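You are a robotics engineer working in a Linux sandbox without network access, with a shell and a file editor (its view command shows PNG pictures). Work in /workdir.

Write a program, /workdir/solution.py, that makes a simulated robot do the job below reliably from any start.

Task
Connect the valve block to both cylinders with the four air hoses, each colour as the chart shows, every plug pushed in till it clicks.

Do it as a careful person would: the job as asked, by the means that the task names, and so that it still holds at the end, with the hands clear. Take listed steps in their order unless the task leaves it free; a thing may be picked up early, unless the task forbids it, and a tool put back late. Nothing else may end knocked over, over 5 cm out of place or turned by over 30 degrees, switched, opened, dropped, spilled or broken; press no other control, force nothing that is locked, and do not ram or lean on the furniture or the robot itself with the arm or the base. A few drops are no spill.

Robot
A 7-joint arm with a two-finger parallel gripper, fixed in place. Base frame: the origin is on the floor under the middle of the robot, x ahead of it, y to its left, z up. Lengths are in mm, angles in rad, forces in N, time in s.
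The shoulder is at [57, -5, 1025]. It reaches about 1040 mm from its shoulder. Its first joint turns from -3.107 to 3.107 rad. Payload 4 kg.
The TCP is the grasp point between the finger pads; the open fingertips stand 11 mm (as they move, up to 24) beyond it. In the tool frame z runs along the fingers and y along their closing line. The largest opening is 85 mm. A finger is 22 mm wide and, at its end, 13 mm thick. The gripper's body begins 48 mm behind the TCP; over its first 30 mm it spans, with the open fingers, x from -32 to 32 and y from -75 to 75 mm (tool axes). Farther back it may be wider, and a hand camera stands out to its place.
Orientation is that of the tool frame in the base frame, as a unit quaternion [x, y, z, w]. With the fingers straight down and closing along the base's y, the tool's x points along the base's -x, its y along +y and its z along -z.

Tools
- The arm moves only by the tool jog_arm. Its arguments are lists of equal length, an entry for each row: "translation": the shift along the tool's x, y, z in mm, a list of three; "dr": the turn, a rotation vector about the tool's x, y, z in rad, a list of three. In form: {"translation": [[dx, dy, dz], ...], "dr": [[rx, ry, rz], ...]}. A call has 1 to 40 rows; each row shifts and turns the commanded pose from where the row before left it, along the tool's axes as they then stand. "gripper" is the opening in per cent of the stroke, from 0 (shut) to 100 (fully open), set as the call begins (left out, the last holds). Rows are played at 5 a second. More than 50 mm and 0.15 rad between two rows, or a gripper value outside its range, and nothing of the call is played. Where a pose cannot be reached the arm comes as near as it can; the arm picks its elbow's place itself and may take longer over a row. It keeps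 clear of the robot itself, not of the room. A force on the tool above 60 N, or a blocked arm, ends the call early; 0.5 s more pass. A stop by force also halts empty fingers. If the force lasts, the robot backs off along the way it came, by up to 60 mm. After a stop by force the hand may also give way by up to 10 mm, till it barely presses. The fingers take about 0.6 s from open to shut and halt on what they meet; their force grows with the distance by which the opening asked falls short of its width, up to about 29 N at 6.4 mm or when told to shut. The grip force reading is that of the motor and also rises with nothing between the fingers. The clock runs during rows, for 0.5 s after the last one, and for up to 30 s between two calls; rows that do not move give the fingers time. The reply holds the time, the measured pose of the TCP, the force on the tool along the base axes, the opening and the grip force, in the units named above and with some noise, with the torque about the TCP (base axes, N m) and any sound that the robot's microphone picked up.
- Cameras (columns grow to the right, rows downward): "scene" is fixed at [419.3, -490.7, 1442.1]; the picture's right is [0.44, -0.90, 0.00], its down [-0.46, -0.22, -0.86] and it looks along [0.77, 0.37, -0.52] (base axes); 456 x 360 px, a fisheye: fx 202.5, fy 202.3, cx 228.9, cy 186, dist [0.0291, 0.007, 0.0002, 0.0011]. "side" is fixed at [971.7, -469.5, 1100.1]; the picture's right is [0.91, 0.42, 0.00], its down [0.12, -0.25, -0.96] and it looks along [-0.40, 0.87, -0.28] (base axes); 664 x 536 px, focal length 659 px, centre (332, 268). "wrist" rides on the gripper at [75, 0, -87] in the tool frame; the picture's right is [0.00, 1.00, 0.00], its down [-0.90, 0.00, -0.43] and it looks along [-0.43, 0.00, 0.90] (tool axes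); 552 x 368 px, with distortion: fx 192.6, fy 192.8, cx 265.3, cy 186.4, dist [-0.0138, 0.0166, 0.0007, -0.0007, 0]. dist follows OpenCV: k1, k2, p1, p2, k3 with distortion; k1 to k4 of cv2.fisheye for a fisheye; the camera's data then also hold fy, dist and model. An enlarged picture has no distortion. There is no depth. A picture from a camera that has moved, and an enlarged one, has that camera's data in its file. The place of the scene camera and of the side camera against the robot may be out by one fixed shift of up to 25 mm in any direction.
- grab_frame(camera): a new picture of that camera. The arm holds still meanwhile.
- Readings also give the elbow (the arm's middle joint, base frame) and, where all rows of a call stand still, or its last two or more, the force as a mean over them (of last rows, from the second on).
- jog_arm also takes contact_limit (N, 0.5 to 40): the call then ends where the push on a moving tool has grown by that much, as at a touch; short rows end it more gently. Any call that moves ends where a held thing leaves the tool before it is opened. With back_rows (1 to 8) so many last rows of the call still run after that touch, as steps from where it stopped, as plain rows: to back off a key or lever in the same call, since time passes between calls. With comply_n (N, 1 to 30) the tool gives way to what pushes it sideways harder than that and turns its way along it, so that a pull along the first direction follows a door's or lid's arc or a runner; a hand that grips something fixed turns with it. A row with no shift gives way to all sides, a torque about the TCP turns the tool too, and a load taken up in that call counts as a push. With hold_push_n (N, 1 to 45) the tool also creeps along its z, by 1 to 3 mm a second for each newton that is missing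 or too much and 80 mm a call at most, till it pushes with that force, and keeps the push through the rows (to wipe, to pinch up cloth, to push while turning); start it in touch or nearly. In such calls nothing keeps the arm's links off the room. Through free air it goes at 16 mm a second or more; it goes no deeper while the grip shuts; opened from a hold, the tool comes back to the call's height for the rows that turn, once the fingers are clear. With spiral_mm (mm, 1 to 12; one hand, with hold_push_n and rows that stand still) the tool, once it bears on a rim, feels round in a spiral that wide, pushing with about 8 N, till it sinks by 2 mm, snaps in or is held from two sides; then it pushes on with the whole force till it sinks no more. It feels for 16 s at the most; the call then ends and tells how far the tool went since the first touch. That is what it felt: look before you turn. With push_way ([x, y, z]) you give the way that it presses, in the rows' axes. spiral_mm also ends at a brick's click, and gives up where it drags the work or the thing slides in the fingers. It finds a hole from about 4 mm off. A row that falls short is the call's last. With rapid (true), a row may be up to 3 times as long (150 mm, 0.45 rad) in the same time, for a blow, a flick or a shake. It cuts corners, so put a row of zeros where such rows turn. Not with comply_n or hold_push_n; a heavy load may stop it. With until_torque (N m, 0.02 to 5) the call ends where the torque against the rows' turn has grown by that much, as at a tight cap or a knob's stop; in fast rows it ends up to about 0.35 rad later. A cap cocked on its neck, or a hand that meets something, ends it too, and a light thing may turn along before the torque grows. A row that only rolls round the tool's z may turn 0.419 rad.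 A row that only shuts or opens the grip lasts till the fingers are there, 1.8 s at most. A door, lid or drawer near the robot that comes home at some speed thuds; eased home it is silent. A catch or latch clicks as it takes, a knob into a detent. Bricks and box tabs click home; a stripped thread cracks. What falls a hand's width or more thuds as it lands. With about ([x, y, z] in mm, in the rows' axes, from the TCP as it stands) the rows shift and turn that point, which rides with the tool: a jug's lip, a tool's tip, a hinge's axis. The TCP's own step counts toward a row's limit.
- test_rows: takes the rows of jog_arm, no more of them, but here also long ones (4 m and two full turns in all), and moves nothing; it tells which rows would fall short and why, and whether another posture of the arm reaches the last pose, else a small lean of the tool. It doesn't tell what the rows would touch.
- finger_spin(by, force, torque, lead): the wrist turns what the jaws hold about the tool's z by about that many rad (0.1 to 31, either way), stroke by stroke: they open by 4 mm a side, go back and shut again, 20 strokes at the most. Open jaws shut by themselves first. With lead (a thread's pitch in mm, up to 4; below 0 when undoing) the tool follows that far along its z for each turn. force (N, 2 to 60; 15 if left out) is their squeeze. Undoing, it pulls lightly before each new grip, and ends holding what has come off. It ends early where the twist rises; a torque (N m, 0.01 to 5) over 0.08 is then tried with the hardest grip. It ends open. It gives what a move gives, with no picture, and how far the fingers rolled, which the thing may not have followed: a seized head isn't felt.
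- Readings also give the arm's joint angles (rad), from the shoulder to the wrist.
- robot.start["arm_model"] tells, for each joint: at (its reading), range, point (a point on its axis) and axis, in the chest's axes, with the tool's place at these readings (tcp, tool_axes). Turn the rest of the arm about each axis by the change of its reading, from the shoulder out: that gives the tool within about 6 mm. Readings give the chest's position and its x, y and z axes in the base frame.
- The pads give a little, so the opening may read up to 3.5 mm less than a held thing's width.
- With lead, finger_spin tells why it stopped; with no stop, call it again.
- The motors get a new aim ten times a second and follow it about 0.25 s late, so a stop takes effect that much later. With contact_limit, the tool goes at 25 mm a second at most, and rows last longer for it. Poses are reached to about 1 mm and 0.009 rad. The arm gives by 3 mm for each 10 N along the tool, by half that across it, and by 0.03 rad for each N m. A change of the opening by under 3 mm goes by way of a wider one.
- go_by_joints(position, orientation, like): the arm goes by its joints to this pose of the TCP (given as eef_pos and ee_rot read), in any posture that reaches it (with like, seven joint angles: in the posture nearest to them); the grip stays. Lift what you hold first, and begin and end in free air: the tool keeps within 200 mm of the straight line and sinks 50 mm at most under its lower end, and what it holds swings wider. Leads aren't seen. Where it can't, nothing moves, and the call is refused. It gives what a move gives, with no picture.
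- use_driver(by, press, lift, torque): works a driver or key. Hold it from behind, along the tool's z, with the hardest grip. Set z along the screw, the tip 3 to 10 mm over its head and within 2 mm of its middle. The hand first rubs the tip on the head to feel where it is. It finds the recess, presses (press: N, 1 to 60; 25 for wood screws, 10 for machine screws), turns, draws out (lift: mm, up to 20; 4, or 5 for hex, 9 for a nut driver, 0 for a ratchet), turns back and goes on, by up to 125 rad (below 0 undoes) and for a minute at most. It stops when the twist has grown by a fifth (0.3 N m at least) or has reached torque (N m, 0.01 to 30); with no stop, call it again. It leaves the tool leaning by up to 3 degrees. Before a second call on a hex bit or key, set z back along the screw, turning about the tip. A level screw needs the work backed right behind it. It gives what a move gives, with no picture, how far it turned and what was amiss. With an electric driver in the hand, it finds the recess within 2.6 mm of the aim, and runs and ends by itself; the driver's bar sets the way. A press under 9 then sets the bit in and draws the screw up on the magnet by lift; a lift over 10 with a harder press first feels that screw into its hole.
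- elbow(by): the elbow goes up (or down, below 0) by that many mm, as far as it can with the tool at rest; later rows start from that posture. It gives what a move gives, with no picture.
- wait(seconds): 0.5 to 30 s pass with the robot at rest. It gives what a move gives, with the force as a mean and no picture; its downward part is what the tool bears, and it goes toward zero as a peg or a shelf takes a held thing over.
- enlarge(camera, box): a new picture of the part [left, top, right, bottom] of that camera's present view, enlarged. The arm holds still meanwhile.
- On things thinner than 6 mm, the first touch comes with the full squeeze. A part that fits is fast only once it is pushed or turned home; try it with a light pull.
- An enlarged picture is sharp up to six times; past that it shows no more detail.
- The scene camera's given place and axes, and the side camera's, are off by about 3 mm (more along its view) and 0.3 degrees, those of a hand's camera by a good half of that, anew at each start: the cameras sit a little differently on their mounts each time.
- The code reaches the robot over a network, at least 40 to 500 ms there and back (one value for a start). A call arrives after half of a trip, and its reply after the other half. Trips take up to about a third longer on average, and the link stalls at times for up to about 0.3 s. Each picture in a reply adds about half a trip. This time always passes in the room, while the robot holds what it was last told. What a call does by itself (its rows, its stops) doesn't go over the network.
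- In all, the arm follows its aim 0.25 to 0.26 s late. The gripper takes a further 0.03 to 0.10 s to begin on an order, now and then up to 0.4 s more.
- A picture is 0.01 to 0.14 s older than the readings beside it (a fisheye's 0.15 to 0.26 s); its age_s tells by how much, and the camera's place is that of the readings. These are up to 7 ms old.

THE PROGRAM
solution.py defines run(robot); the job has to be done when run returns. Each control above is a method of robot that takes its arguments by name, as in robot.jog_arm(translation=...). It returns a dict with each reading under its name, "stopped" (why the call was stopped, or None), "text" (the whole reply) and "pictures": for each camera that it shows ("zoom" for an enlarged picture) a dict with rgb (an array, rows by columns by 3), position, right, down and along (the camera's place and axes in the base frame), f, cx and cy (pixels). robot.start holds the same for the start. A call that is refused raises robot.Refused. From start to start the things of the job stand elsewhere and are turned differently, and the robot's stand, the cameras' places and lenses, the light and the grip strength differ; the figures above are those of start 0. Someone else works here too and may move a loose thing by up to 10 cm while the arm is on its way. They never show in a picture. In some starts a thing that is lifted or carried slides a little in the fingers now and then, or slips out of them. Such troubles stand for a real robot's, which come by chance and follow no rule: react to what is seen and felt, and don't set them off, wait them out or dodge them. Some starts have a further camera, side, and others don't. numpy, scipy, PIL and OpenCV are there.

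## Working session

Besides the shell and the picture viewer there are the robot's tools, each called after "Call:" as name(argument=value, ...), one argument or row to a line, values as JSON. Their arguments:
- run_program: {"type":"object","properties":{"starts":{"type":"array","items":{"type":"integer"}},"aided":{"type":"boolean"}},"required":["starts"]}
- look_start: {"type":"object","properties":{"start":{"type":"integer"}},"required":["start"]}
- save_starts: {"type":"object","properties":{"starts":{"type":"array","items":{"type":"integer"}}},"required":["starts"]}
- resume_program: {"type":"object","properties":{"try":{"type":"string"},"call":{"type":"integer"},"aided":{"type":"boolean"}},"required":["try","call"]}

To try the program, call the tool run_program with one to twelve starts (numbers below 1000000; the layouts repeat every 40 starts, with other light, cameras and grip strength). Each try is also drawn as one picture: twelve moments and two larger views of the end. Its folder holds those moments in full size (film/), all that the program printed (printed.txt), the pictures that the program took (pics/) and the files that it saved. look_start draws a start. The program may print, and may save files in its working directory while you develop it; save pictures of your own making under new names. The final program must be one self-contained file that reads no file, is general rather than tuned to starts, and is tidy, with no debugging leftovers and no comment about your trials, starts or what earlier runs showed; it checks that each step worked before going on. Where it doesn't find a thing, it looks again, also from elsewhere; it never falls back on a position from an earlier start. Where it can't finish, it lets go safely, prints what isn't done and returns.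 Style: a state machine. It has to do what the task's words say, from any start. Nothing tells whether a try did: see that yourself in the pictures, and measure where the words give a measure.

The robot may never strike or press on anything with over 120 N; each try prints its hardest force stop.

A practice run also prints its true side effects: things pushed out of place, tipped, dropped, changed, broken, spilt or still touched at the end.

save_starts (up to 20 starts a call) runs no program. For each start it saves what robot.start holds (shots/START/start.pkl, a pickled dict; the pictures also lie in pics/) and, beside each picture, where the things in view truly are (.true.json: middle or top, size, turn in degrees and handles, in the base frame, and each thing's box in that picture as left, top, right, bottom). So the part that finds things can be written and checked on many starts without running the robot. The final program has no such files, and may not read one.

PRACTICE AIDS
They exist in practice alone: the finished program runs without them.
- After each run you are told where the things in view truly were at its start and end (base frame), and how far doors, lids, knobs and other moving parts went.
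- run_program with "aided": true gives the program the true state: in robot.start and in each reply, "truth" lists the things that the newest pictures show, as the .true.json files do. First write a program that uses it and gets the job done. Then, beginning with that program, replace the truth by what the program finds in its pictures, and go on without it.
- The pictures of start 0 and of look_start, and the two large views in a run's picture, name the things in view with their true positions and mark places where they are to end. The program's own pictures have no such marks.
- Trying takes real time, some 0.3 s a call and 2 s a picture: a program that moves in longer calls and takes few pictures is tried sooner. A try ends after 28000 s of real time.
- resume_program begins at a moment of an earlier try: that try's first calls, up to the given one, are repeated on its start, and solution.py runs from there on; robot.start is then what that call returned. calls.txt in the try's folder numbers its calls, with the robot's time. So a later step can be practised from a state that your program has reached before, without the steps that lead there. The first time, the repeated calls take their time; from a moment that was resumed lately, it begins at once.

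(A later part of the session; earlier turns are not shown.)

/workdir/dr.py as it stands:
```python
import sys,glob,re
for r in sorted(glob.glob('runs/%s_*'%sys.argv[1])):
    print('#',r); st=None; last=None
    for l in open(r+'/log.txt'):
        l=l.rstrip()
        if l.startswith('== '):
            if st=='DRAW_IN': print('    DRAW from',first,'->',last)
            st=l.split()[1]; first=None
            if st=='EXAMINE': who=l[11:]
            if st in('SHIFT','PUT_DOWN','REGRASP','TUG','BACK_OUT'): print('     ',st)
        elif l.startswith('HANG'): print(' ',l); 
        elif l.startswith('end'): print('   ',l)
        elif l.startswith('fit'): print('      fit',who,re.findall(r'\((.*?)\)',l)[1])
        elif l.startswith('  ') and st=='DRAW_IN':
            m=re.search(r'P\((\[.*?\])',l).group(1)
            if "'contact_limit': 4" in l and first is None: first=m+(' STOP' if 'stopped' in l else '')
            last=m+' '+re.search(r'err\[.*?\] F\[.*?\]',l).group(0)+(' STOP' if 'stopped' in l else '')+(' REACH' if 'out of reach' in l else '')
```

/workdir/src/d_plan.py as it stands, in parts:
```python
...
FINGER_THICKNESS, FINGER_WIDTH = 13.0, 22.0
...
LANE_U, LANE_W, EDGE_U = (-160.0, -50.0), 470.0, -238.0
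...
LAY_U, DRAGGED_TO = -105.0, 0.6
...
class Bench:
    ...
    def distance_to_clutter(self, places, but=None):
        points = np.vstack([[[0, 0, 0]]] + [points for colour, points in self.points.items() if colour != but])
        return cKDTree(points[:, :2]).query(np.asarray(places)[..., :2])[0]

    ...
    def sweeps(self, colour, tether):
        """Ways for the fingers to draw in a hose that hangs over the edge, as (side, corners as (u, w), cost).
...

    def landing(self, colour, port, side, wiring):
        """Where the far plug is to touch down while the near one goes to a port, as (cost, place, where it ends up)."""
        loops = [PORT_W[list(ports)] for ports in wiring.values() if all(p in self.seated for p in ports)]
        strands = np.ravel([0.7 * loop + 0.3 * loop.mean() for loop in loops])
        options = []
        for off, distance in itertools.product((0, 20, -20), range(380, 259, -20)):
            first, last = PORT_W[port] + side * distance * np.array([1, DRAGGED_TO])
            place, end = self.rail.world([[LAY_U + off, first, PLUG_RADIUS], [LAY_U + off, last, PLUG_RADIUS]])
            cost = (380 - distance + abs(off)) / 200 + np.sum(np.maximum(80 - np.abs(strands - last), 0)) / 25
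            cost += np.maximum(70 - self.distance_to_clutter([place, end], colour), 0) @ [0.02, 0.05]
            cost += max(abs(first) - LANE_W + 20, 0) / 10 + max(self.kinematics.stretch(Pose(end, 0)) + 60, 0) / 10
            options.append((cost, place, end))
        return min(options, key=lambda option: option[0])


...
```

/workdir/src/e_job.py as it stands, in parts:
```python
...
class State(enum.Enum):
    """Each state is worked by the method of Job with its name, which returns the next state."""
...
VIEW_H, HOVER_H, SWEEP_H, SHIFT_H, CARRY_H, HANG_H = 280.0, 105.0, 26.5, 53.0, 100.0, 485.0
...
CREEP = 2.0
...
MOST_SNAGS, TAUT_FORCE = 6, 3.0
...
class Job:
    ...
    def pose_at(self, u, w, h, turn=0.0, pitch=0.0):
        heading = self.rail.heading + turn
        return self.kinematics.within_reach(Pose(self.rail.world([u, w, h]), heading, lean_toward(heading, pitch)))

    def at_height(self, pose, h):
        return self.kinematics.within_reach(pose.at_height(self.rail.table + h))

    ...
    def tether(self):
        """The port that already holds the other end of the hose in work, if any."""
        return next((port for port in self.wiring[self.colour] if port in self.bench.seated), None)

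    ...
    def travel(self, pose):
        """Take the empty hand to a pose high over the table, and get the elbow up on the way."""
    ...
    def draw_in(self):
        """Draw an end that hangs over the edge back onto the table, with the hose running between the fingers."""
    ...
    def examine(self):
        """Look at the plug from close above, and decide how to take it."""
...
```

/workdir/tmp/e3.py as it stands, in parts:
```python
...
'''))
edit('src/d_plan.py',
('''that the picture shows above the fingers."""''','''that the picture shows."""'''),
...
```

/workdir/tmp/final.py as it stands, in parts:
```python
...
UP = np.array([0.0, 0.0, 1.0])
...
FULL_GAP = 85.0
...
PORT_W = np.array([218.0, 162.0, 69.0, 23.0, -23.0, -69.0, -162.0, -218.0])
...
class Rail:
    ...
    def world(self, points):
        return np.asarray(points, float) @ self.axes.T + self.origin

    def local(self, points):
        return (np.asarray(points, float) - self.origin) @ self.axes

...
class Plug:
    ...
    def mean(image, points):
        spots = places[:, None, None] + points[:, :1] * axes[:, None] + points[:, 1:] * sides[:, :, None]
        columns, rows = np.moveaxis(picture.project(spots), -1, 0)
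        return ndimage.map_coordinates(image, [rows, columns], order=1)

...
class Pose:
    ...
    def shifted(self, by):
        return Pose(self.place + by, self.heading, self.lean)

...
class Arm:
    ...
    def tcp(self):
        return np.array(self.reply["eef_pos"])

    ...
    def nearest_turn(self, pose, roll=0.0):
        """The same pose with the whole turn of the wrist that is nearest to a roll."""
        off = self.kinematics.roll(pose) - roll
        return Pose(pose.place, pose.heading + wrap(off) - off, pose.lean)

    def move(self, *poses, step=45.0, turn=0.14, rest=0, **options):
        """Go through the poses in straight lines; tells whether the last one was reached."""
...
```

```bash
cd /workdir; ls runs/040_start10 runs/041_start2; sed -n 292,326p src/e_job.py; python3 dr.py 040 | head -120
```

```text
runs/040_start10:
calls.txt
film
film.png
log.txt
notes.pkl
pics
pics.pkl
printed.txt
solution.py

runs/041_start2:
calls.txt
film
film.png
log.txt
notes.pkl
pics
pics.pkl
printed.txt
solution.py
        if tether is not None:
            self.scan(PORT_W[tether])
        self.plug, self.port = self.bench.hidden_plug(colour, tether), self.open_ports(colour)[0]
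        self.tries[colour] += 1 if self.plug else 4
        trace("end", self.plug)  #DEV
        if self.plug is None:
            return State.CHOOSE
        hangs = tether is not None and self.rail.local(self.plug.place)[0] < EDGE_U + 48
        return State.DRAW_IN if hangs else State.EXAMINE

    def draw_in(self):
        """Draw an end that hangs over the edge back onto the table, with the hose running between the fingers."""
        arm, tether = self.arm, self.tether()
        side, path = min(self.bench.sweeps(self.colour, tether),
                         key=lambda sweep: sweep[2] + self.swept[self.colour, sweep[0]])[:2]
        self.swept[self.colour, side] += 1
        self.expected[self.colour] = [path[-1][1]]
        first, *rest = (arm.nearest_turn(self.pose_at(u, w, SWEEP_H, np.pi)) for u, w in path)
        self.travel(self.at_height(first, 200))
        arm.move(first.shifted(50 * UP), gripper=100 * 30 / FULL_GAP)
        if not arm.move(first, step=4, contact_limit=4) and arm.tcp[2] > first.place[2] + 3:
            return State.LET_GO
        for pose in rest:
            for _ in range(MOST_SNAGS):
                if arm.move(pose, step=CREEP, contact_limit=5):
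                    break
                arm.move(arm.pose, rest=3)
                if np.linalg.norm(arm.force[:2]) > TAUT_FORCE:
                    return State.LET_GO
            else:
                return State.LET_GO
        return State.LET_GO

    def examine(self):
        """Look at the plug from close above, and decide how to take it."""
# runs/040_start10
      fit yellow 0 [-153.8 319.1 8.9] h-151 s-1 m0.11
      fit yellow 4 [-92.0 -13.4 7.7] h-52 s0 m0.12
  HANG yellow -64.50
    end yellow([-230.8 228.9 4.0] h180 s0 m0.00)
    DRAW from [-224.0 231.2 26.5] -> [-119.6 -135.5 26.5] err[-45.7 5.1 0.8] F[-1.6 2.0 -0.1] STOP
      fit yellow 4 [-197.1 -128.7 7.5] h-106 s-1 m0.11
      fit red 2 [-108.1 -207.1 5.4] h-150 s1 m0.11
      fit red 1 [-193.7 349.6 6.3] h148 s1 m0.11
  HANG red 53.60
    end red([-237.1 72.2 4.0] h-180 s0 m0.00)
    DRAW from [-224.0 70.7 26.5] -> [-105.0 444.0 26.5] err[-7.1 3.2 0.0] F[-0.2 -0.9 0.0]
      fit red 1 [-110.7 418.7 6.2] h117 s1 m0.11
      fit green 5 [10.3 -483.4 5.9] h-164 s1 m0.09
      PUT_DOWN
      fit green 5 [-76.7 -68.5 7.9] h7 s-7 m0.11
      fit green 6 [-93.2 -278.8 6.2] h-48 s0 m0.11
  HANG green -84.75
    end green([-229.0 -63.3 4.0] h-175 s0 m0.00)
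    DRAW from [-224.0 -60.7 26.5] -> [-117.3 -425.8 26.5] err[-43.6 6.1 -1.8] F[-0.0 4.4 0.7] STOP
      fit green 6 [-211.9 -421.1 5.8] h-118 s1 m0.10
      fit blue 3 [-54.8 381.7 6.1] h171 s1 m0.12
      fit blue 7 [-100.4 -229.3 9.5] h-57 s-4 m0.13
  HANG blue -102.42
    end blue([-234.5 34.2 4.0] h-174 s0 m0.00)
    DRAW from [-224.0 37.0 26.5] -> [-224.0 197.0 26.5] err[16.4 -14.2 1.1] F[1.7 -1.6 -0.1] STOP
    end blue([-233.2 97.5 4.0] h172 s0 m0.00)
    DRAW from [-224.0 98.3 26.5] -> [-109.5 -345.4 26.5] err[-60.5 8.2 -3.0] F[-0.1 3.4 1.9] STOP
      fit blue 7 [-158.3 -333.7 6.7] h-97 s-0 m0.12
# runs/040_start15
      fit yellow 0 [-32.4 239.0 11.0] h-7 s-7 m0.21
      BACK_OUT
      BACK_OUT
      BACK_OUT
      PUT_DOWN
      fit yellow 4 [-57.0 206.2 7.7] h134 s-1 m0.09
      fit yellow 0 [-123.6 78.0 8.7] h-2 s-1 m0.09
  HANG yellow -123.30
    end yellow([-230.0 -71.0 4.4] h164 s0 m0.00)
    DRAW from [-224.0 -74.7 26.5] -> [-140.9 299.2 26.5] err[-10.0 -14.3 5.2] F[0.2 -3.8 0.9] STOP
    end yellow([-234.6 -0.4 4.4] h161 s0 m0.00)
    DRAW from [-224.0 -6.3 26.5] -> [-121.8 -373.2 26.5] err[-27.1 42.5 -0.8] F[1.0 4.4 0.8] STOP
      fit yellow 0 [-185.6 -377.0 7.6] h179 s-0 m0.09
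      fit red 2 [-136.9 -224.3 6.9] h173 s1 m0.09
      fit red 1 [-92.4 320.2 7.3] h69 s0 m0.09
  HANG red 10.74
    end red([-232.4 40.1 4.4] h-177 s0 m0.00)
    DRAW from [-224.0 38.3 26.5] -> [-224.0 -41.4 26.5] err[1.3 14.1 1.0] F[0.6 1.1 1.4] STOP
    end red([-228.8 -5.7 4.4] h-164 s0 m0.00)
    DRAW from [-224.0 -5.8 26.5] -> [-224.0 -85.3 26.5] err[1.1 26.3 0.3] F[0.9 0.2 0.4] STOP
    end red([-228.5 -2.8 4.4] h-163 s0 m0.00)
    DRAW from [-224.0 -4.6 26.5] -> [-108.4 439.0 26.5] err[-37.7 -50.3 1.6] F[0.4 -0.7 0.0] STOP
      fit red 1 [-171.1 417.6 7.5] h110 s0 m0.09
      fit green 5 [-66.2 -435.0 5.4] h168 s1 m0.08
      fit green 6 [-82.2 -295.2 8.1] h-49 s0 m0.08
  HANG green -61.47
    end green([-232.6 -50.2 4.4] h-173 s0 m0.00)
    DRAW from [-224.0 -47.2 26.5] -> [-124.1 -415.9 26.5] err[-19.7 27.5 -3.4] F[-0.6 4.2 2.2] STOP
      fit green 6 [-157.0 -437.6 5.1] h-97 s1 m0.09
      fit blue 3 [-110.7 382.3 7.6] h-169 s-0 m0.09
      fit blue 7 [-132.1 -192.1 10.6] h-60 s-9 m0.10
  HANG blue 115.35
    end blue([-230.6 56.4 4.4] h180 s0 m0.00)
    DRAW from [-224.0 58.9 26.5] -> [-224.0 138.0 26.5] err[1.8 -37.6 -0.7] F[0.6 -0.7 1.2] STOP
    end blue([-229.6 84.5 4.4] h173 s0 m0.00)
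    DRAW from [-224.0 86.4 26.5] -> [-105.0 -352.0 26.5] err[-40.1 56.0 1.5] F[-1.6 6.0 0.2] STOP
      fit blue 7 [-177.3 -331.5 7.0] h-108 s-0 m0.10
# runs/040_start17
      fit yellow 4 [7.0 356.5 7.1] h154 s-0 m0.11
      fit yellow 0 [-102.3 200.0 8.3] h54 s-0 m0.10
  HANG yellow -83.04
    end yellow([-230.6 -93.1 4.1] h-174 s0 m0.00)
    DRAW from [-224.0 -94.4 26.5] -> [-224.0 -173.5 26.5] err[0.9 12.9 1.5] F[1.3 1.9 0.5] STOP
    end yellow([-228.0 -91.3 4.1] h-170 s0 m0.00)
    DRAW from [-224.0 -92.7 26.5] -> [-224.0 147.0 26.5] err[1.4 -52.7 -2.2] F[0.7 -1.2 0.3] STOP
    end yellow([-233.6 14.4 4.1] h151 s0 m0.00)
    DRAW from [-224.0 8.8 26.5] -> [-139.8 300.8 26.5] err[-8.9 -4.0 -0.2] F[-1.1 -3.6 0.4] STOP
      fit yellow 0 [-191.7 332.8 7.5] h105 s-1 m0.14
      fit red 1 [-70.2 -240.6 7.0] h157 s1 m0.10
      fit red 2 [-148.1 7.9 7.9] h-49 s-1 m0.10
  HANG red 5.82
    end red([-228.2 205.7 4.1] h-178 s0 m0.00)
    DRAW from [-224.0 208.7 26.5] -> [-224.0 49.5 26.5] err[3.3 46.4 -0.6] F[-0.2 -0.1 -0.8] REACH
    end red([-234.1 126.0 4.1] h-150 s0 m0.00)
    DRAW from [-224.0 133.7 26.5] -> [-140.9 -160.2 26.5] err[-6.7 4.3 -0.4] F[-2.2 3.5 0.5] STOP
      fit red 2 [-191.9 -176.7 7.1] h-86 s-0 m0.10
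      fit green 5 [-45.5 -465.6 5.6] h-175 s1 m0.09
      fit green 6 [-95.1 -311.4 6.1] h-54 s0 m0.10
  HANG green -94.06
    end green([-226.7 -60.9 4.1] h-171 s0 m0.00)
    DRAW from [-224.0 -58.2 26.5] -> [-118.5 -424.2 26.5] err[-25.6 36.2 -1.4] F[0.8 4.3 -0.4] STOP
      fit green 6 [-200.5 -429.1 6.3] h-117 s0 m0.09
      fit blue 3 [-60.4 444.4 8.0] h154 s-1 m0.12
      fit blue 7 [-71.6 -233.5 9.3] h-48 s-4 m0.11
  HANG blue -105.55
    end blue([-230.8 17.6 4.1] h-167 s0 m0.00)
    DRAW from [-224.0 21.7 26.5] -> [-224.0 -137.3 26.5] err[1.1 65.3 -1.9] F[0.5 1.2 -0.3] STOP
    end blue([-231.7 -28.2 4.1] h-146 s0 m0.00)
    DRAW from [-224.0 -19.1 26.5] -> [-224.0 219.0 26.5] err[0.3 -68.6 4.6] F[0.6 -1.8 1.4] STOP
    end blue([-230.0 92.2 4.1] h167 s0 m0.00)
    DRAW from [-224.0 91.4 26.5] -> [-106.1 -350.3 26.5] err[-41.1 54.3 2.8] F[-1.4 3.8 1.1] STOP
      fit blue 7 [-185.5 -330.9 6.9] h-101 s-0 m0.11
# runs/040_start21
      fit yellow 4 [-12.0 337.5 8.5] h174 s-3 m0.11
      SHIFT
      fit yellow 4 [-53.6 398.9 8.3] h175 s-1 m0.11
      fit yellow 0 [-128.0 156.7 7.9] h53 s-1 m0.10
  HANG yellow 6.68
    end yellow([-230.1 -63.1 4.0] h178 s0 m0.00)
    DRAW from [-224.0 -66.1 26.5] -> [-224.0 -145.5 26.5] err[-6.0 7.7 2.9] F[1.8 0.7 -0.1] STOP
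    end yellow([-230.7 -94.1 4.0] h-172 s0 m0.00)
    DRAW from [-224.0 -94.6 26.5] -> [-224.0 145.0 26.5] err[12.7 -14.9 -1.4] F[0.6 -2.1 0.5] STOP
    end yellow([-235.8 11.3 4.0] h147 s0 m0.00)
    DRAW from [-224.0 2.5 26.5] -> [-216.1 -234.6 26.5] err[-22.4 15.9 0.2] F[2.1 2.3 0.5] STOP
    end yellow([-229.6 -69.3 4.0] h-177 s0 m0.00)
    DRAW from [-224.0 -71.1 26.5] -> [-139.8 300.8 26.5] err[-3.3 -11.1 -1.8] F[-3.0 -1.7 -0.4] STOP
      fit yellow 0 [-211.3 320.3 8.9] h108 s-3 m0.22
      fit red 1 [-66.9 -217.2 5.9] h-177 s1 m0.10
      SHIFT
      fit red 1 [-107.5 -216.5 5.7] h-177 s1 m0.10Exception ignored on flushing sys.stdout:
BrokenPipeError: [Errno 32] Broken pipe
```

```bash
cd /workdir; grep -n "def draw_in" -A28 runs/040_start10/solution.py; diff <(sed 's/ *#DEV//' runs/040_start10/solution.py) <(sed 's/ *#DEV//' runs/041_start2/solution.py)
```

```text
1229:    def draw_in(self):
1230-        """Draw an end that hangs over the edge back onto the table, with the hose running between the fingers.
1231-
1232-        The fingers first keep to the edge, outside the loops of the connected hoses, so as not to hook one.
1233-        """
1234-        arm, rail, w0 = self.arm, self.rail, PORT_W[self.tether()]
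1235-        course = rail.local([place for place, _ in self.bench.course(self.colour, self.tether())])
1236-        u = EDGE_U + FINGER_WIDTH / 2 + 3
1237-        w = next((place for place in course if place[0] < u + 4), course[-1])[1]
1238-        paths = {side: [(u, w), (u, w0 + side * max(200, side * (w - w0))), (LAY_U, w0 + side * 375)]
1239-                 for side in (1, -1)}
1240-
1241-        def cost(side):
1242-            track = np.linspace(paths[side][:2], paths[side][1:], 12).reshape(-1, 2)
1243-            places = rail.world([[*place, 0] for place in track])
1244-            return (3 * np.mean(self.bench.distance_to_clutter(places, self.colour) < 25) - side * (w - w0) / 400
1245-                    + 9 * (abs(paths[side][2][1]) > LANE_W) + self.sweeps[self.colour, side])
1246-
1247-        side = min(paths, key=cost)
1248-        self.sweeps[self.colour, side] += 1
1249-        self.expected[self.colour] = [paths[side][2][1]]
1250-        poses = [arm.nearest_turn(self.pose_at(u, w, 26.5, np.pi)) for u, w in paths[side]]
1251-        self.travel(self.at_height(poses[0], 200))
1252-        arm.move(poses[0].shifted(50 * UP), gripper=100 * 30 / FULL_GAP)
1253-        if arm.move(poses[0], step=4, contact_limit=4) or arm.tcp[2] < poses[0].place[2] + 3:
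1254-            arm.move(*poses[1:], step=CREEP, contact_limit=5)
1255-        return State.LET_GO
1256-
1257-    def examine(self):
398a399,407
> def fit_lying_plug(picture, scores, guess):
>     """Fit a plug on the table; a yellow one both ways round, since its hose looks much like a brass nipple."""
>     guesses = [guess]
>     if guess.colour == "yellow":
>         guesses.append(Plug(guess.colour, guess.at(SLEEVE[0][0] + SLEEVE_FRONT), -guess.axis))
>     fits = [fit_plug(picture, scores, guess, [3, 3, 4, 0.12, 0.15]) for guess in guesses]
>     return min(fits, key=lambda plug: plug.misfit)
> 
> 
909a919,934
>     def sweeps(self, colour, tether):
>         """Ways for the fingers to draw in a hose that hangs over the edge, as (side, corners as (u, w), cost).
> 
>         They start at the edge, outside the loops of the connected hoses, and keep to it so as not to hook one.
>         """
>         course = self.rail.local([place for place, _ in self.course(colour, tether)])
>         u = EDGE_U + FINGER_WIDTH / 2 + 3
>         w = next((place for place in course if place[0] < u + 4), course[-1])[1]
>         for side, along_edge in itertools.product((1, -1), (0, 80, 160, 240)):
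>             turn, end = PORT_W[tether] + side * np.array([max(along_edge, side * (w - PORT_W[tether])), 350])
>             path = np.array([(u, w), (u, turn), (LAY_U, end)])
>             track = np.vstack([np.linspace(a, b, int(np.linalg.norm(b - a) / 10) + 1) for a, b in zip(path, path[1:])])
>             near = self.distance_to_clutter(self.rail.world(np.pad(track, ((0, 0), (0, 1)))), colour) < 28
>             crossing = near @ np.where(track[:, 0] > u + 10, 0.3, 0.05)
>             yield side, path, crossing + len(track) / 50 + 9 * (abs(end) > LANE_W)
> 
960c985
< VIEW_H, HOVER_H, SHIFT_H, CARRY_H, HANG_H = 280.0, 105.0, 53.0, 100.0, 485.0
---
> VIEW_H, HOVER_H, SWEEP_H, SHIFT_H, CARRY_H, HANG_H = 280.0, 105.0, 26.5, 53.0, 100.0, 485.0
969a995,996
> # A hose that is drawn in may snag on the table's edge; a pull that lasts tells that some hose is taut.
> MOST_SNAGS, TAUT_FORCE = 6, 3.0
983c1010
<         self.tries, self.sweeps = Counter(), Counter()
---
>         self.tries, self.swept = Counter(), Counter()
1230,1254c1257,1276
<         """Draw an end that hangs over the edge back onto the table, with the hose running between the fingers.
< 
<         The fingers first keep to the edge, outside the loops of the connected hoses, so as not to hook one.
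<         """
<         arm, rail, w0 = self.arm, self.rail, PORT_W[self.tether()]
<         course = rail.local([place for place, _ in self.bench.course(self.colour, self.tether())])
<         u = EDGE_U + FINGER_WIDTH / 2 + 3
<         w = next((place for place in course if place[0] < u + 4), course[-1])[1]
<         paths = {side: [(u, w), (u, w0 + side * max(200, side * (w - w0))), (LAY_U, w0 + side * 375)]
<                  for side in (1, -1)}
< 
<         def cost(side):
<             track = np.linspace(paths[side][:2], paths[side][1:], 12).reshape(-1, 2)
<             places = rail.world([[*place, 0] for place in track])
<             return (3 * np.mean(self.bench.distance_to_clutter(places, self.colour) < 25) - side * (w - w0) / 400
<                     + 9 * (abs(paths[side][2][1]) > LANE_W) + self.sweeps[self.colour, side])
< 
<         side = min(paths, key=cost)
<         self.sweeps[self.colour, side] += 1
<         self.expected[self.colour] = [paths[side][2][1]]
<         poses = [arm.nearest_turn(self.pose_at(u, w, 26.5, np.pi)) for u, w in paths[side]]
<         self.travel(self.at_height(poses[0], 200))
<         arm.move(poses[0].shifted(50 * UP), gripper=100 * 30 / FULL_GAP)
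<         if arm.move(poses[0], step=4, contact_limit=4) or arm.tcp[2] < poses[0].place[2] + 3:
<             arm.move(*poses[1:], step=CREEP, contact_limit=5)
---
>         """Draw an end that hangs over the edge back onto the table, with the hose running between the fingers."""
>         arm, tether = self.arm, self.tether()
>         side, path = min(self.bench.sweeps(self.colour, tether),
>                          key=lambda sweep: sweep[2] + self.swept[self.colour, sweep[0]])[:2]
>         self.swept[self.colour, side] += 1
>         self.expected[self.colour] = [path[-1][1]]
>         first, *rest = (arm.nearest_turn(self.pose_at(u, w, SWEEP_H, np.pi)) for u, w in path)
>         self.travel(self.at_height(first, 200))
>         arm.move(first.shifted(50 * UP), gripper=100 * 30 / FULL_GAP)
>         if not arm.move(first, step=4, contact_limit=4) and arm.tcp[2] > first.place[2] + 3:
>             return State.LET_GO
>         for pose in rest:
>             for _ in range(MOST_SNAGS):
>                 if arm.move(pose, step=CREEP, contact_limit=5):
>                     break
>                 arm.move(arm.pose, rest=3)
>                 if np.linalg.norm(arm.force[:2]) > TAUT_FORCE:
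>                     return State.LET_GO
>             else:
>                 return State.LET_GO
1278c1300
<             plug = fit_plug(picture, scores, plug, [3, 3, 4, 0.12, 0.15])
---
>             plug = fit_lying_plug(picture, scores, plug)
```

```bash
cd /workdir; cp -r src src_041; python3 - <<'E'
import re
p='src/e_job.py'; s=open(p).read()
a=s.index("    def draw_in(self):"); b=s.index("    def examine(self):")
new='''    def draw_in(self):
        """Draw an end that hangs over the edge back onto the table, with the hose running between the fingers.

        The fingers first keep to the edge, outside the loops of the connected hoses, so as not to hook one.
        """
        arm, rail, w0 = self.arm, self.rail, PORT_W[self.tether()]
        course = rail.local([place for place, _ in self.bench.course(self.colour, self.tether())])
        u = EDGE_U + FINGER_WIDTH / 2 + 3
        w = next((place for place in course if place[0] < u + 4), course[-1])[1]
        paths = {side: [(u, w), (u, w0 + side * max(200, side * (w - w0))), (LAY_U, w0 + side * 375)]
                 for side in (1, -1)}

        def cost(side):
            track = np.linspace(paths[side][:2], paths[side][1:], 12).reshape(-1, 2)
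            places = rail.world([[*place, 0] for place in track])
            return (3 * np.mean(self.bench.distance_to_clutter(places, self.colour) < 25) - side * (w - w0) / 400
                    + 9 * (abs(paths[side][2][1]) > LANE_W) + self.sweeps[self.colour, side])

        side = min(paths, key=cost)
        self.sweeps[self.colour, side] += 1
        self.expected[self.colour] = [paths[side][2][1]]
        first, *rest = (arm.nearest_turn(self.pose_at(u, w, SWEEP_H, np.pi)) for u, w in paths[side])
        self.travel(self.at_height(first, 200))
        arm.move(first.shifted(50 * UP), gripper=100 * 30 / FULL_GAP)
        if arm.move(first, step=4, contact_limit=4) or arm.tcp[2] < first.place[2] + 3:
            arm.move(*rest, step=CREEP, contact_limit=5)
        return State.LET_GO

'''
s=s[:a]+new+s[b:]
s=s.replace("# A hose that is drawn in may snag on the table's edge; a pull that lasts tells that some hose is taut.\nMOST_SNAGS, TAUT_FORCE = 6, 3.0\n","")
s=s.replace("self.swept","self.sweeps")
open(p,'w').write(s)
p='src/d_plan.py'; s=open(p).read()
a=s.index("    def sweeps(self"); b=s.index("    def landing(self")
s=s[:a]+s[b:]
open(p,'w').write(s)
E
python3 final.py; cp solution.py tmp/final_042.py; cp -r src src_042; md5sum solution.py; diff tmp/final_035.py solution.py
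```

```text
used once: []
no docstring: ['__init__', 'project', '__init__', 'misses', '__init__', '__init__', '__init__', '__init__', 'run', 'cost']
['_RAIL', '_RAIL', '_RAIL', '_RAIL', '_RAIL'] 1506 lines
0cd6fb4a5a17cafa16335e951af173c9  solution.py
398a399,407
> def fit_lying_plug(picture, scores, guess):
>     """Fit a plug on the table; a yellow one both ways round, since its hose looks much like a brass nipple."""
>     guesses = [guess]
>     if guess.colour == "yellow":
>         guesses.append(Plug(guess.colour, guess.at(SLEEVE[0][0] + SLEEVE_FRONT), -guess.axis))
>     fits = [fit_plug(picture, scores, guess, [3, 3, 4, 0.12, 0.15]) for guess in guesses]
>     return min(fits, key=lambda plug: plug.misfit)
> 
> 
715c724
< LANE_U, LANE_W, EDGE_U = (-160.0, -50.0), 470.0, -220.0
---
> LANE_U, LANE_W, EDGE_U = (-160.0, -50.0), 470.0, -238.0
758c767
<             return picture.holds(picture.project(points), margin) & (u > EDGE_U - 50) & (u < 150) & (np.abs(w) < 640)
---
>             return picture.holds(picture.project(points), margin) & (u > EDGE_U - 32) & (u < 150) & (np.abs(w) < 640)
821a831,836
>     def overlaid(self, plug):
>         """Whether another hose lies on a plug's sleeve, so that the fingers would take both."""
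>         points = np.vstack([points for colour, points in self.points.items() if colour != plug.colour])
>         along, across, _ = ((points - plug.place) @ frame_of(level(heading_of(plug.axis)))).T
>         return np.sum((along > 1) & (along < SLEEVE_FRONT - 3) & (np.abs(across) < PLUG_RADIUS + 2)) > 15
> 
826,827c841,843
<             holds += [(plug.at(along), heading, 2 * PLUG_RADIUS, 0.03 * abs(along)) for along in (0, 3, -3, -6)]
<             holds.append((plug.at(PLUG_TIP), heading, 7.0, 1.0))
---
>             cost = 2.0 * self.overlaid(plug)
>             holds += [(plug.at(along), heading, 2 * PLUG_RADIUS, cost + 0.03 * abs(along)) for along in (0, 3, -3, -6)]
>             holds.append((plug.at(PLUG_TIP), heading, 7.0, cost + 1.0))
948c964
< VIEW_H, HOVER_H, SHIFT_H, CARRY_H, HANG_H = 280.0, 105.0, 53.0, 100.0, 485.0
---
> VIEW_H, HOVER_H, SWEEP_H, SHIFT_H, CARRY_H, HANG_H = 280.0, 105.0, 26.5, 53.0, 100.0, 485.0
955a972,973
> # The step among hoses: a stop comes late, and a connected hose that is caught must not be drawn tight by then.
> CREEP = 2.0
1200c1218
<         hangs = tether is not None and self.rail.local(self.plug.place)[0] < EDGE_U + 30
---
>         hangs = tether is not None and self.rail.local(self.plug.place)[0] < EDGE_U + 48
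1204c1222,1225
<         """Draw an end that hangs over the edge back onto the table, with the hose running between the fingers."""
---
>         """Draw an end that hangs over the edge back onto the table, with the hose running between the fingers.
> 
>         The fingers first keep to the edge, outside the loops of the connected hoses, so as not to hook one.
>         """
1207,1208c1228,1231
<         u, w, _ = course[np.argmax(course[:, 0] < LANE_U[0])]
<         paths = {side: [(u, w), (u, w0 + side * 220), (LAY_U, w0 + side * 375)] for side in (1, -1)}
---
>         u = EDGE_U + FINGER_WIDTH / 2 + 3
>         w = next((place for place in course if place[0] < u + 4), course[-1])[1]
>         paths = {side: [(u, w), (u, w0 + side * max(200, side * (w - w0))), (LAY_U, w0 + side * 375)]
>                  for side in (1, -1)}
1211c1234
<             track = np.linspace(paths[side][:2], paths[side][1:], 8).reshape(-1, 2)
---
>             track = np.linspace(paths[side][:2], paths[side][1:], 12).reshape(-1, 2)
1213c1236
<             return (0.5 * np.mean(self.bench.distance_to_clutter(places, self.colour) < 25)
---
>             return (3 * np.mean(self.bench.distance_to_clutter(places, self.colour) < 25) - side * (w - w0) / 400
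1219,1223c1242,1246
<         poses = [arm.nearest_turn(self.pose_at(u, w, 26.5, np.pi)) for u, w in paths[side]]
<         self.travel(self.at_height(poses[0], 200))
<         arm.move(poses[0].shifted(50 * UP), gripper=100 * 30 / FULL_GAP)
<         if arm.move(poses[0], step=4, contact_limit=4) or arm.tcp[2] < poses[0].place[2] + 3:
<             arm.move(*poses[1:], step=10, contact_limit=8)
---
>         first, *rest = (arm.nearest_turn(self.pose_at(u, w, SWEEP_H, np.pi)) for u, w in paths[side])
>         self.travel(self.at_height(first, 200))
>         arm.move(first.shifted(50 * UP), gripper=100 * 30 / FULL_GAP)
>         if arm.move(first, step=4, contact_limit=4) or arm.tcp[2] < first.place[2] + 3:
>             arm.move(*rest, step=CREEP, contact_limit=5)
1247c1270
<             plug = fit_plug(picture, scores, plug, [3, 3, 4, 0.12, 0.15])
---
>             plug = fit_lying_plug(picture, scores, plug)
1294c1317
<                         step=12, turn=0.1, contact_limit=8):
---
>                         step=CREEP, turn=0.1, contact_limit=6):
```

Call:
run_program(
  starts=[146,147,149,151,170,175,181,162,164,166,177,199],
  aided=false,
)

```text
start 146: the program ran to its end; ended at 582 s after 272 calls; force stops 0; side effects: none; picture: runs/042_start146/film.png
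truly, at the start (base frame, mm): red air hose middle [625.0, 274.0, 743.0]; red plug middle [533.0, 178.0, 747.0], turned -13.0 degrees; red plug middle [581.0, 166.0, 747.0], turned -13.0 degrees; blue air hose middle [115.0, 727.0, 743.0]; blue plug middle [-3.0, 673.0, 747.0], turned -55.0 degrees; blue plug middle [25.0, 632.0, 747.0], turned -55.0 degrees; yellow air hose middle [184.0, 587.0, 743.0]; yellow plug middle [107.0, 492.0, 747.0], turned -42.0 degrees; yellow plug middle [144.0, 459.0, 747.0], turned -42.0 degrees; green air hose middle [827.0, 219.0, 743.0]; green plug middle [708.0, 166.0, 747.0], turned -55.0 degrees; green plug middle [736.0, 125.0, 747.0], turned -55.0 degrees
truly, at the end (base frame, mm): red air hose middle [208.0, 459.0, 762.0]; red plug middle [347.0, 487.0, 780.0], turned 135.0 degrees; red plug middle [281.0, 553.0, 780.0], turned 135.0 degrees; blue air hose middle [384.0, 291.0, 764.0]; blue plug middle [550.0, 284.0, 780.0], turned 135.0 degrees; blue plug middle [379.0, 455.0, 780.0], turned 135.0 degrees; yellow air hose middle [253.0, 424.0, 758.0]; yellow plug middle [411.0, 421.0, 779.0], turned 134.0 degrees; yellow plug middle [241.0, 592.0, 780.0], turned 135.0 degrees; green air hose middle [389.0, 269.0, 758.0]; green plug middle [510.0, 324.0, 780.0], turned 135.0 degrees; green plug middle [445.0, 390.0, 780.0], turned 135.0 degrees; hose chart middle [668.0, 566.0, 873.0], turned -47.0 degrees
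All four hoses are connected as the chart shows.

start 147: the program ran to its end; ended at 703 s after 339 calls; force stops 0; side effects: none; picture: runs/042_start147/film.png
truly, at the start (base frame, mm): red air hose middle [748.0, 206.0, 744.0]; red plug middle [661.0, 113.0, 748.0], turned -31.0 degrees; red plug middle [698.0, 84.0, 747.0], turned -33.0 degrees; blue air hose middle [55.0, 741.0, 743.0]; blue plug middle [-10.0, 628.0, 747.0], turned -19.0 degrees; blue plug middle [38.0, 612.0, 747.0], turned -19.0 degrees; yellow air hose middle [288.0, 682.0, 743.0]; yellow plug middle [197.0, 614.0, 747.0], turned -66.0 degrees; yellow plug middle [217.0, 568.0, 747.0], turned -66.0 degrees; green air hose middle [645.0, 120.0, 743.0]; green plug middle [519.0, 85.0, 747.0], turned -64.0 degrees; green plug middle [541.0, 40.0, 747.0], turned -64.0 degrees
truly, at the end (base frame, mm): red air hose middle [260.0, 397.0, 761.0]; red plug middle [382.0, 452.0, 780.0], turned 135.0 degrees; red plug middle [316.0, 518.0, 780.0], turned 135.0 degrees; blue air hose middle [433.0, 270.0, 764.0]; blue plug middle [415.0, 419.0, 780.0], turned 136.0 degrees; blue plug middle [585.0, 249.0, 780.0], turned 134.0 degrees; yellow air hose middle [296.0, 387.0, 759.0]; yellow plug middle [447.0, 387.0, 780.0], turned 135.0 degrees; yellow plug middle [277.0, 557.0, 780.0], turned 135.0 degrees; green air hose middle [422.0, 234.0, 757.0]; green plug middle [545.0, 288.0, 780.0], turned 135.0 degrees; green plug middle [479.0, 354.0, 780.0], turned 135.0 degrees
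All four hoses are connected as the chart shows.

start 149: the program ran to its end; ended at 596 s after 268 calls; force stops 0; side effects: none; picture: runs/042_start149/film.png
truly, at the start (base frame, mm): red air hose middle [730.0, 239.0, 743.0]; red plug middle [632.0, 153.0, 747.0], turned -38.0 degrees; red plug middle [672.0, 122.0, 747.0], turned -38.0 degrees; blue air hose middle [154.0, 786.0, 743.0]; blue plug middle [62.0, 695.0, 747.0], turned -34.0 degrees; blue plug middle [103.0, 666.0, 747.0], turned -34.0 degrees; yellow air hose middle [175.0, 657.0, 743.0]; yellow plug middle [52.0, 619.0, 747.0], turned -64.0 degrees; yellow plug middle [74.0, 574.0, 747.0], turned -64.0 degrees; green air hose middle [629.0, 130.0, 746.0]; green plug middle [504.0, 94.0, 747.0], turned -60.0 degrees; green plug middle [529.0, 50.0, 747.0], turned -60.0 degrees
truly, at the end (base frame, mm): red air hose middle [228.0, 429.0, 761.0]; red plug middle [347.0, 487.0, 780.0], turned 135.0 degrees; red plug middle [281.0, 553.0, 780.0], turned 135.0 degrees; blue air hose middle [383.0, 292.0, 763.0]; blue plug middle [550.0, 284.0, 780.0], turned 135.0 degrees; blue plug middle [379.0, 455.0, 780.0], turned 135.0 degrees; yellow air hose middle [249.0, 429.0, 759.0]; yellow plug middle [412.0, 422.0, 780.0], turned 135.0 degrees; yellow plug middle [242.0, 592.0, 780.0], turned 135.0 degrees; green air hose middle [383.0, 275.0, 757.0]; green plug middle [510.0, 323.0, 780.0], turned 135.0 degrees; green plug middle [445.0, 390.0, 780.0], turned 135.0 degrees; hose chart middle [583.0, 656.0, 873.0], turned -42.0 degrees
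All four hoses are connected as the chart shows.

start 151: the program ran to its end; ended at 541 s after 274 calls; force stops 0; side effects: none; picture: runs/042_start151/film.png
truly, at the start (base frame, mm): red air hose middle [726.0, 225.0, 743.0]; red plug middle [596.0, 217.0, 747.0], turned -75.0 degrees; red plug middle [609.0, 169.0, 747.0], turned -75.0 degrees; blue air hose middle [236.0, 737.0, 743.0]; blue plug middle [105.0, 735.0, 747.0], turned -78.0 degrees; blue plug middle [117.0, 686.0, 747.0], turned -78.0 degrees; yellow air hose middle [186.0, 558.0, 743.0]; yellow plug middle [82.0, 483.0, 747.0], turned -44.0 degrees; yellow plug middle [118.0, 448.0, 747.0], turned -44.0 degrees; green air hose middle [651.0, 180.0, 749.0]; green plug middle [592.0, 64.0, 747.0], turned -15.0 degrees; green plug middle [640.0, 51.0, 747.0], turned -15.0 degrees
truly, at the end (base frame, mm): red air hose middle [233.0, 434.0, 761.0]; red plug middle [281.0, 553.0, 780.0], turned 135.0 degrees; red plug middle [347.0, 487.0, 780.0], turned 135.0 degrees; blue air hose middle [383.0, 291.0, 767.0]; blue plug middle [550.0, 284.0, 780.0], turned 135.0 degrees; blue plug middle [380.0, 455.0, 780.0], turned 135.0 degrees; yellow air hose middle [247.0, 428.0, 758.0]; yellow plug middle [412.0, 422.0, 780.0], turned 134.0 degrees; yellow plug middle [242.0, 593.0, 780.0], turned 135.0 degrees; green air hose middle [387.0, 270.0, 761.0]; green plug middle [510.0, 324.0, 780.0], turned 135.0 degrees; green plug middle [445.0, 390.0, 780.0], turned 135.0 degrees
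All four hoses are connected as the chart shows.

start 170: the program ran to its end; ended at 574 s after 273 calls; force stops 0; side effects: none; picture: runs/042_start170/film.png
truly, at the start (base frame, mm): red air hose middle [621.0, 154.0, 743.0]; red plug middle [506.0, 111.0, 747.0], turned -15.0 degrees; red plug middle [555.0, 98.0, 747.0], turned -15.0 degrees; blue air hose middle [171.0, 747.0, 743.0]; blue plug middle [89.0, 646.0, 747.0], turned -28.0 degrees; blue plug middle [134.0, 622.0, 748.0], turned -28.0 degrees; yellow air hose middle [113.0, 579.0, 743.0]; yellow plug middle [54.0, 464.0, 747.0], turned -16.0 degrees; yellow plug middle [102.0, 450.0, 747.0], turned -16.0 degrees; green air hose middle [824.0, 124.0, 743.0]; green plug middle [740.0, 24.0, 747.0], turned -29.0 degrees; green plug middle [784.0, 0.0, 747.0], turned -29.0 degrees
truly, at the end (base frame, mm): red air hose middle [240.0, 379.0, 762.0]; red plug middle [382.0, 381.0, 780.0], turned 135.0 degrees; red plug middle [317.0, 447.0, 780.0], turned 135.0 degrees; blue air hose middle [418.0, 185.0, 765.0]; blue plug middle [585.0, 178.0, 780.0], turned 135.0 degrees; blue plug middle [415.0, 349.0, 780.0], turned 135.0 degrees; yellow air hose middle [284.0, 323.0, 758.0]; yellow plug middle [447.0, 316.0, 780.0], turned 135.0 degrees; yellow plug middle [277.0, 486.0, 780.0], turned 136.0 degrees; green air hose middle [427.0, 171.0, 759.0]; green plug middle [480.0, 284.0, 780.0], turned 135.0 degrees; green plug middle [546.0, 218.0, 780.0], turned 135.0 degrees
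All four hoses are connected as the chart shows.

start 175: the program ran to its end; ended at 709 s after 339 calls; force stops 0; side effects: none; picture: runs/042_start175/film.png
truly, at the start (base frame, mm): red air hose middle [452.0, -282.0, 743.0]; red plug middle [331.0, -226.0, 747.0], turned -91.0 degrees; red plug middle [330.0, -275.0, 747.0], turned -91.0 degrees; blue air hose middle [494.0, 422.0, 743.0]; blue plug middle [364.0, 432.0, 747.0], turned -83.0 degrees; blue plug middle [369.0, 382.0, 747.0], turned -83.0 degrees; yellow air hose middle [529.0, 273.0, 744.0]; yellow plug middle [471.0, 218.0, 747.0], turned -96.0 degrees; yellow plug middle [465.0, 169.0, 747.0], turned -97.0 degrees; green air hose middle [556.0, -452.0, 743.0]; green plug middle [436.0, -402.0, 747.0], turned -102.0 degrees; green plug middle [426.0, -451.0, 747.0], turned -102.0 degrees
truly, at the end (base frame, mm): red air hose middle [368.0, 117.0, 760.0]; red plug middle [490.0, 49.0, 780.0], turned 90.0 degrees; red plug middle [490.0, 142.0, 780.0], turned 90.0 degrees; blue air hose middle [377.0, -116.0, 763.0]; blue plug middle [490.0, -238.0, 780.0], turned 90.0 degrees; blue plug middle [490.0, 3.0, 780.0], turned 90.0 degrees; yellow air hose middle [399.0, 51.0, 761.0]; yellow plug middle [490.0, -43.0, 780.0], turned 89.0 degrees; yellow plug middle [490.0, 198.0, 780.0], turned 90.0 degrees; green air hose middle [365.0, -134.0, 758.0]; green plug middle [490.0, -182.0, 780.0], turned 90.0 degrees; green plug middle [490.0, -89.0, 780.0], turned 90.0 degrees; hose chart middle [708.0, -6.0, 873.0], turned -97.0 degrees
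All four hoses are connected as the chart shows.

start 181: the program ran to its end; ended at 740 s after 371 calls; force stops 0; side effects: none; picture: runs/042_start181/film.png
truly, at the start (base frame, mm): red air hose middle [699.0, 228.0, 743.0]; red plug middle [574.0, 238.0, 747.0], turned -42.0 degrees; red plug middle [611.0, 204.0, 747.0], turned -42.0 degrees; blue air hose middle [225.0, 594.0, 743.0]; blue plug middle [115.0, 524.0, 747.0], turned -46.0 degrees; blue plug middle [150.0, 488.0, 747.0], turned -46.0 degrees; yellow air hose middle [370.0, 697.0, 744.0]; yellow plug middle [256.0, 635.0, 748.0], turned -50.0 degrees; yellow plug middle [287.0, 597.0, 747.0], turned -51.0 degrees; green air hose middle [882.0, 140.0, 743.0]; green plug middle [768.0, 76.0, 747.0], turned -50.0 degrees; green plug middle [801.0, 38.0, 747.0], turned -50.0 degrees; hose chart middle [665.0, 633.0, 873.0], turned -51.0 degrees
truly, at the end (base frame, mm): red air hose middle [311.0, 449.0, 763.0]; red plug middle [453.0, 452.0, 780.0], turned 135.0 degrees; red plug middle [387.0, 518.0, 780.0], turned 136.0 degrees; blue air hose middle [489.0, 256.0, 764.0]; blue plug middle [656.0, 249.0, 780.0], turned 134.0 degrees; blue plug middle [486.0, 419.0, 780.0], turned 135.0 degrees; yellow air hose middle [353.0, 395.0, 758.0]; yellow plug middle [518.0, 387.0, 780.0], turned 134.0 degrees; yellow plug middle [348.0, 557.0, 780.0], turned 136.0 degrees; green air hose middle [497.0, 242.0, 759.0]; green plug middle [551.0, 354.0, 780.0], turned 135.0 degrees; green plug middle [616.0, 289.0, 780.0], turned 135.0 degrees; hose chart middle [665.0, 633.0, 873.0], turned -51.0 degrees
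All four hoses are connected as the chart shows.

start 162: the program ran to its end; ended at 555 s after 269 calls; force stops 0; side effects: none; picture: runs/042_start162/film.png
truly, at the start (base frame, mm): red air hose middle [681.0, 30.0, 743.0]; red plug middle [565.0, -27.0, 747.0], turned -56.0 degrees; red plug middle [593.0, -68.0, 747.0], turned -56.0 degrees; blue air hose middle [284.0, 656.0, 743.0]; blue plug middle [156.0, 630.0, 747.0], turned -68.0 degrees; blue plug middle [175.0, 584.0, 747.0], turned -68.0 degrees; yellow air hose middle [291.0, 530.0, 743.0]; yellow plug middle [180.0, 467.0, 747.0], turned -55.0 degrees; yellow plug middle [209.0, 426.0, 747.0], turned -55.0 degrees; green air hose middle [853.0, 65.0, 743.0]; green plug middle [730.0, 22.0, 747.0], turned -60.0 degrees; green plug middle [755.0, -21.0, 747.0], turned -60.0 degrees
truly, at the end (base frame, mm): red air hose middle [303.0, 284.0, 760.0]; red plug middle [418.0, 346.0, 780.0], turned 135.0 degrees; red plug middle [352.0, 411.0, 780.0], turned 135.0 degrees; blue air hose middle [454.0, 150.0, 764.0]; blue plug middle [621.0, 143.0, 780.0], turned 135.0 degrees; blue plug middle [450.0, 313.0, 780.0], turned 135.0 degrees; yellow air hose middle [322.0, 285.0, 760.0]; yellow plug middle [483.0, 281.0, 780.0], turned 135.0 degrees; yellow plug middle [313.0, 451.0, 780.0], turned 135.0 degrees; green air hose middle [459.0, 128.0, 758.0]; green plug middle [581.0, 182.0, 780.0], turned 135.0 degrees; green plug middle [516.0, 248.0, 780.0], turned 135.0 degrees; hose chart middle [636.0, 521.0, 873.0], turned -39.0 degrees
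All four hoses are connected as the chart shows.

start 164: the program ran to its end; ended at 644 s after 322 calls; force stops 0; side effects: none; picture: runs/042_start164/film.png
truly, at the start (base frame, mm): red air hose middle [644.0, 212.0, 743.0]; red plug middle [551.0, 116.0, 747.0], turned -19.0 degrees; red plug middle [598.0, 99.0, 747.0], turned -19.0 degrees; blue air hose middle [105.0, 636.0, 743.0]; blue plug middle [-21.0, 611.0, 747.0], turned -64.0 degrees; blue plug middle [-6.0, 564.0, 747.0], turned -71.0 degrees; yellow air hose middle [185.0, 657.0, 745.0]; yellow plug middle [71.0, 603.0, 747.0], turned -56.0 degrees; yellow plug middle [87.0, 571.0, 747.0], turned -56.0 degrees; green air hose middle [838.0, 81.0, 743.0]; green plug middle [714.0, 42.0, 747.0], turned -62.0 degrees; green plug middle [737.0, -2.0, 747.0], turned -62.0 degrees
truly, at the end (base frame, mm): red air hose middle [214.0, 375.0, 761.0]; red plug middle [347.0, 416.0, 780.0], turned 135.0 degrees; red plug middle [281.0, 482.0, 780.0], turned 135.0 degrees; blue air hose middle [385.0, 220.0, 759.0]; blue plug middle [550.0, 214.0, 780.0], turned 135.0 degrees; blue plug middle [380.0, 384.0, 780.0], turned 135.0 degrees; yellow air hose middle [248.0, 357.0, 762.0]; yellow plug middle [412.0, 351.0, 780.0], turned 135.0 degrees; yellow plug middle [241.0, 522.0, 780.0], turned 136.0 degrees; green air hose middle [386.0, 200.0, 760.0]; green plug middle [510.0, 253.0, 780.0], turned 135.0 degrees; green plug middle [445.0, 319.0, 780.0], turned 135.0 degrees; hose chart middle [665.0, 453.0, 873.0], turned -43.0 degrees
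All four hoses are connected as the chart shows.

start 166: the program ran to its end; ended at 621 s after 302 calls; force stops 0; side effects: none; picture: runs/042_start166/film.png
truly, at the start (base frame, mm): red air hose middle [681.0, 70.0, 743.0]; red plug middle [550.0, 64.0, 747.0], turned -76.0 degrees; red plug middle [562.0, 16.0, 747.0], turned -76.0 degrees; blue air hose middle [199.0, 758.0, 743.0]; blue plug middle [73.0, 729.0, 747.0], turned -66.0 degrees; blue plug middle [93.0, 683.0, 747.0], turned -66.0 degrees; yellow air hose middle [257.0, 623.0, 743.0]; yellow plug middle [203.0, 522.0, 747.0], turned -39.0 degrees; yellow plug middle [241.0, 491.0, 747.0], turned -39.0 degrees; green air hose middle [800.0, 161.0, 744.0]; green plug middle [674.0, 125.0, 747.0], turned -63.0 degrees; green plug middle [700.0, 76.0, 748.0], turned -63.0 degrees
truly, at the end (base frame, mm): red air hose middle [259.0, 398.0, 761.0]; red plug middle [382.0, 452.0, 780.0], turned 135.0 degrees; red plug middle [317.0, 517.0, 780.0], turned 135.0 degrees; blue air hose middle [419.0, 256.0, 764.0]; blue plug middle [585.0, 249.0, 780.0], turned 134.0 degrees; blue plug middle [415.0, 419.0, 780.0], turned 135.0 degrees; yellow air hose middle [296.0, 388.0, 760.0]; yellow plug middle [447.0, 387.0, 780.0], turned 134.0 degrees; yellow plug middle [277.0, 557.0, 780.0], turned 135.0 degrees; green air hose middle [422.0, 235.0, 759.0]; green plug middle [546.0, 289.0, 780.0], turned 135.0 degrees; green plug middle [480.0, 354.0, 780.0], turned 135.0 degrees; hose chart middle [617.0, 554.0, 873.0], turned -50.0 degrees
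All four hoses are connected as the chart shows.

start 177: the program ran to its end; ended at 615 s after 308 calls; force stops 0; side effects: none; picture: runs/042_start177/film.png
truly, at the start (base frame, mm): red air hose middle [531.0, -363.0, 743.0]; red plug middle [443.0, -263.0, 747.0], turned -113.0 degrees; red plug middle [423.0, -309.0, 747.0], turned -113.0 degrees; blue air hose middle [558.0, 345.0, 743.0]; blue plug middle [453.0, 422.0, 747.0], turned -115.0 degrees; blue plug middle [432.0, 377.0, 747.0], turned -115.0 degrees; yellow air hose middle [604.0, 211.0, 743.0]; yellow plug middle [500.0, 289.0, 747.0], turned -116.0 degrees; yellow plug middle [478.0, 244.0, 747.0], turned -116.0 degrees; green air hose middle [574.0, -500.0, 743.0]; green plug middle [444.0, -487.0, 747.0], turned -85.0 degrees; green plug middle [449.0, -537.0, 747.0], turned -85.0 degrees; hose chart middle [783.0, -170.0, 873.0], turned -107.0 degrees
truly, at the end (base frame, mm): red air hose middle [370.0, 72.0, 762.0]; red plug middle [490.0, -1.0, 780.0], turned 90.0 degrees; red plug middle [490.0, 92.0, 780.0], turned 90.0 degrees; blue air hose middle [377.0, -165.0, 763.0]; blue plug middle [490.0, -288.0, 779.0], turned 90.0 degrees; blue plug middle [490.0, -47.0, 780.0], turned 90.0 degrees; yellow air hose middle [379.0, 27.0, 758.0]; yellow plug middle [490.0, -93.0, 780.0], turned 90.0 degrees; yellow plug middle [490.0, 148.0, 780.0], turned 91.0 degrees; green air hose middle [365.0, -184.0, 757.0]; green plug middle [490.0, -232.0, 780.0], turned 90.0 degrees; green plug middle [490.0, -139.0, 780.0], turned 90.0 degrees; hose chart middle [783.0, -170.0, 873.0], turned -107.0 degrees
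All four hoses are connected as the chart shows.

start 199: the program ran to its end; ended at 613 s after 290 calls; force stops 0; side effects: none; picture: runs/042_start199/film.png
truly, at the start (base frame, mm): red air hose middle [466.0, -342.0, 743.0]; red plug middle [355.0, -270.0, 747.0], turned -85.0 degrees; red plug middle [359.0, -320.0, 747.0], turned -85.0 degrees; blue air hose middle [515.0, 351.0, 743.0]; blue plug middle [387.0, 371.0, 747.0], turned -88.0 degrees; blue plug middle [388.0, 321.0, 747.0], turned -88.0 degrees; yellow air hose middle [585.0, 295.0, 743.0]; yellow plug middle [456.0, 286.0, 747.0], turned -75.0 degrees; yellow plug middle [468.0, 238.0, 747.0], turned -75.0 degrees; green air hose middle [462.0, -627.0, 743.0]; green plug middle [379.0, -527.0, 747.0], turned -130.0 degrees; green plug middle [347.0, -565.0, 747.0], turned -130.0 degrees
truly, at the end (base frame, mm): red air hose middle [325.0, 81.0, 762.0]; red plug middle [440.0, -1.0, 780.0], turned 90.0 degrees; red plug middle [440.0, 92.0, 780.0], turned 90.0 degrees; blue air hose middle [327.0, -165.0, 764.0]; blue plug middle [440.0, -288.0, 780.0], turned 90.0 degrees; blue plug middle [440.0, -47.0, 780.0], turned 90.0 degrees; yellow air hose middle [329.0, 28.0, 759.0]; yellow plug middle [440.0, -93.0, 780.0], turned 90.0 degrees; yellow plug middle [440.0, 148.0, 780.0], turned 91.0 degrees; green air hose middle [315.0, -183.0, 758.0]; green plug middle [440.0, -232.0, 780.0], turned 90.0 degrees; green plug middle [440.0, -139.0, 780.0], turned 90.0 degrees
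All four hoses are connected as the chart shows.
```

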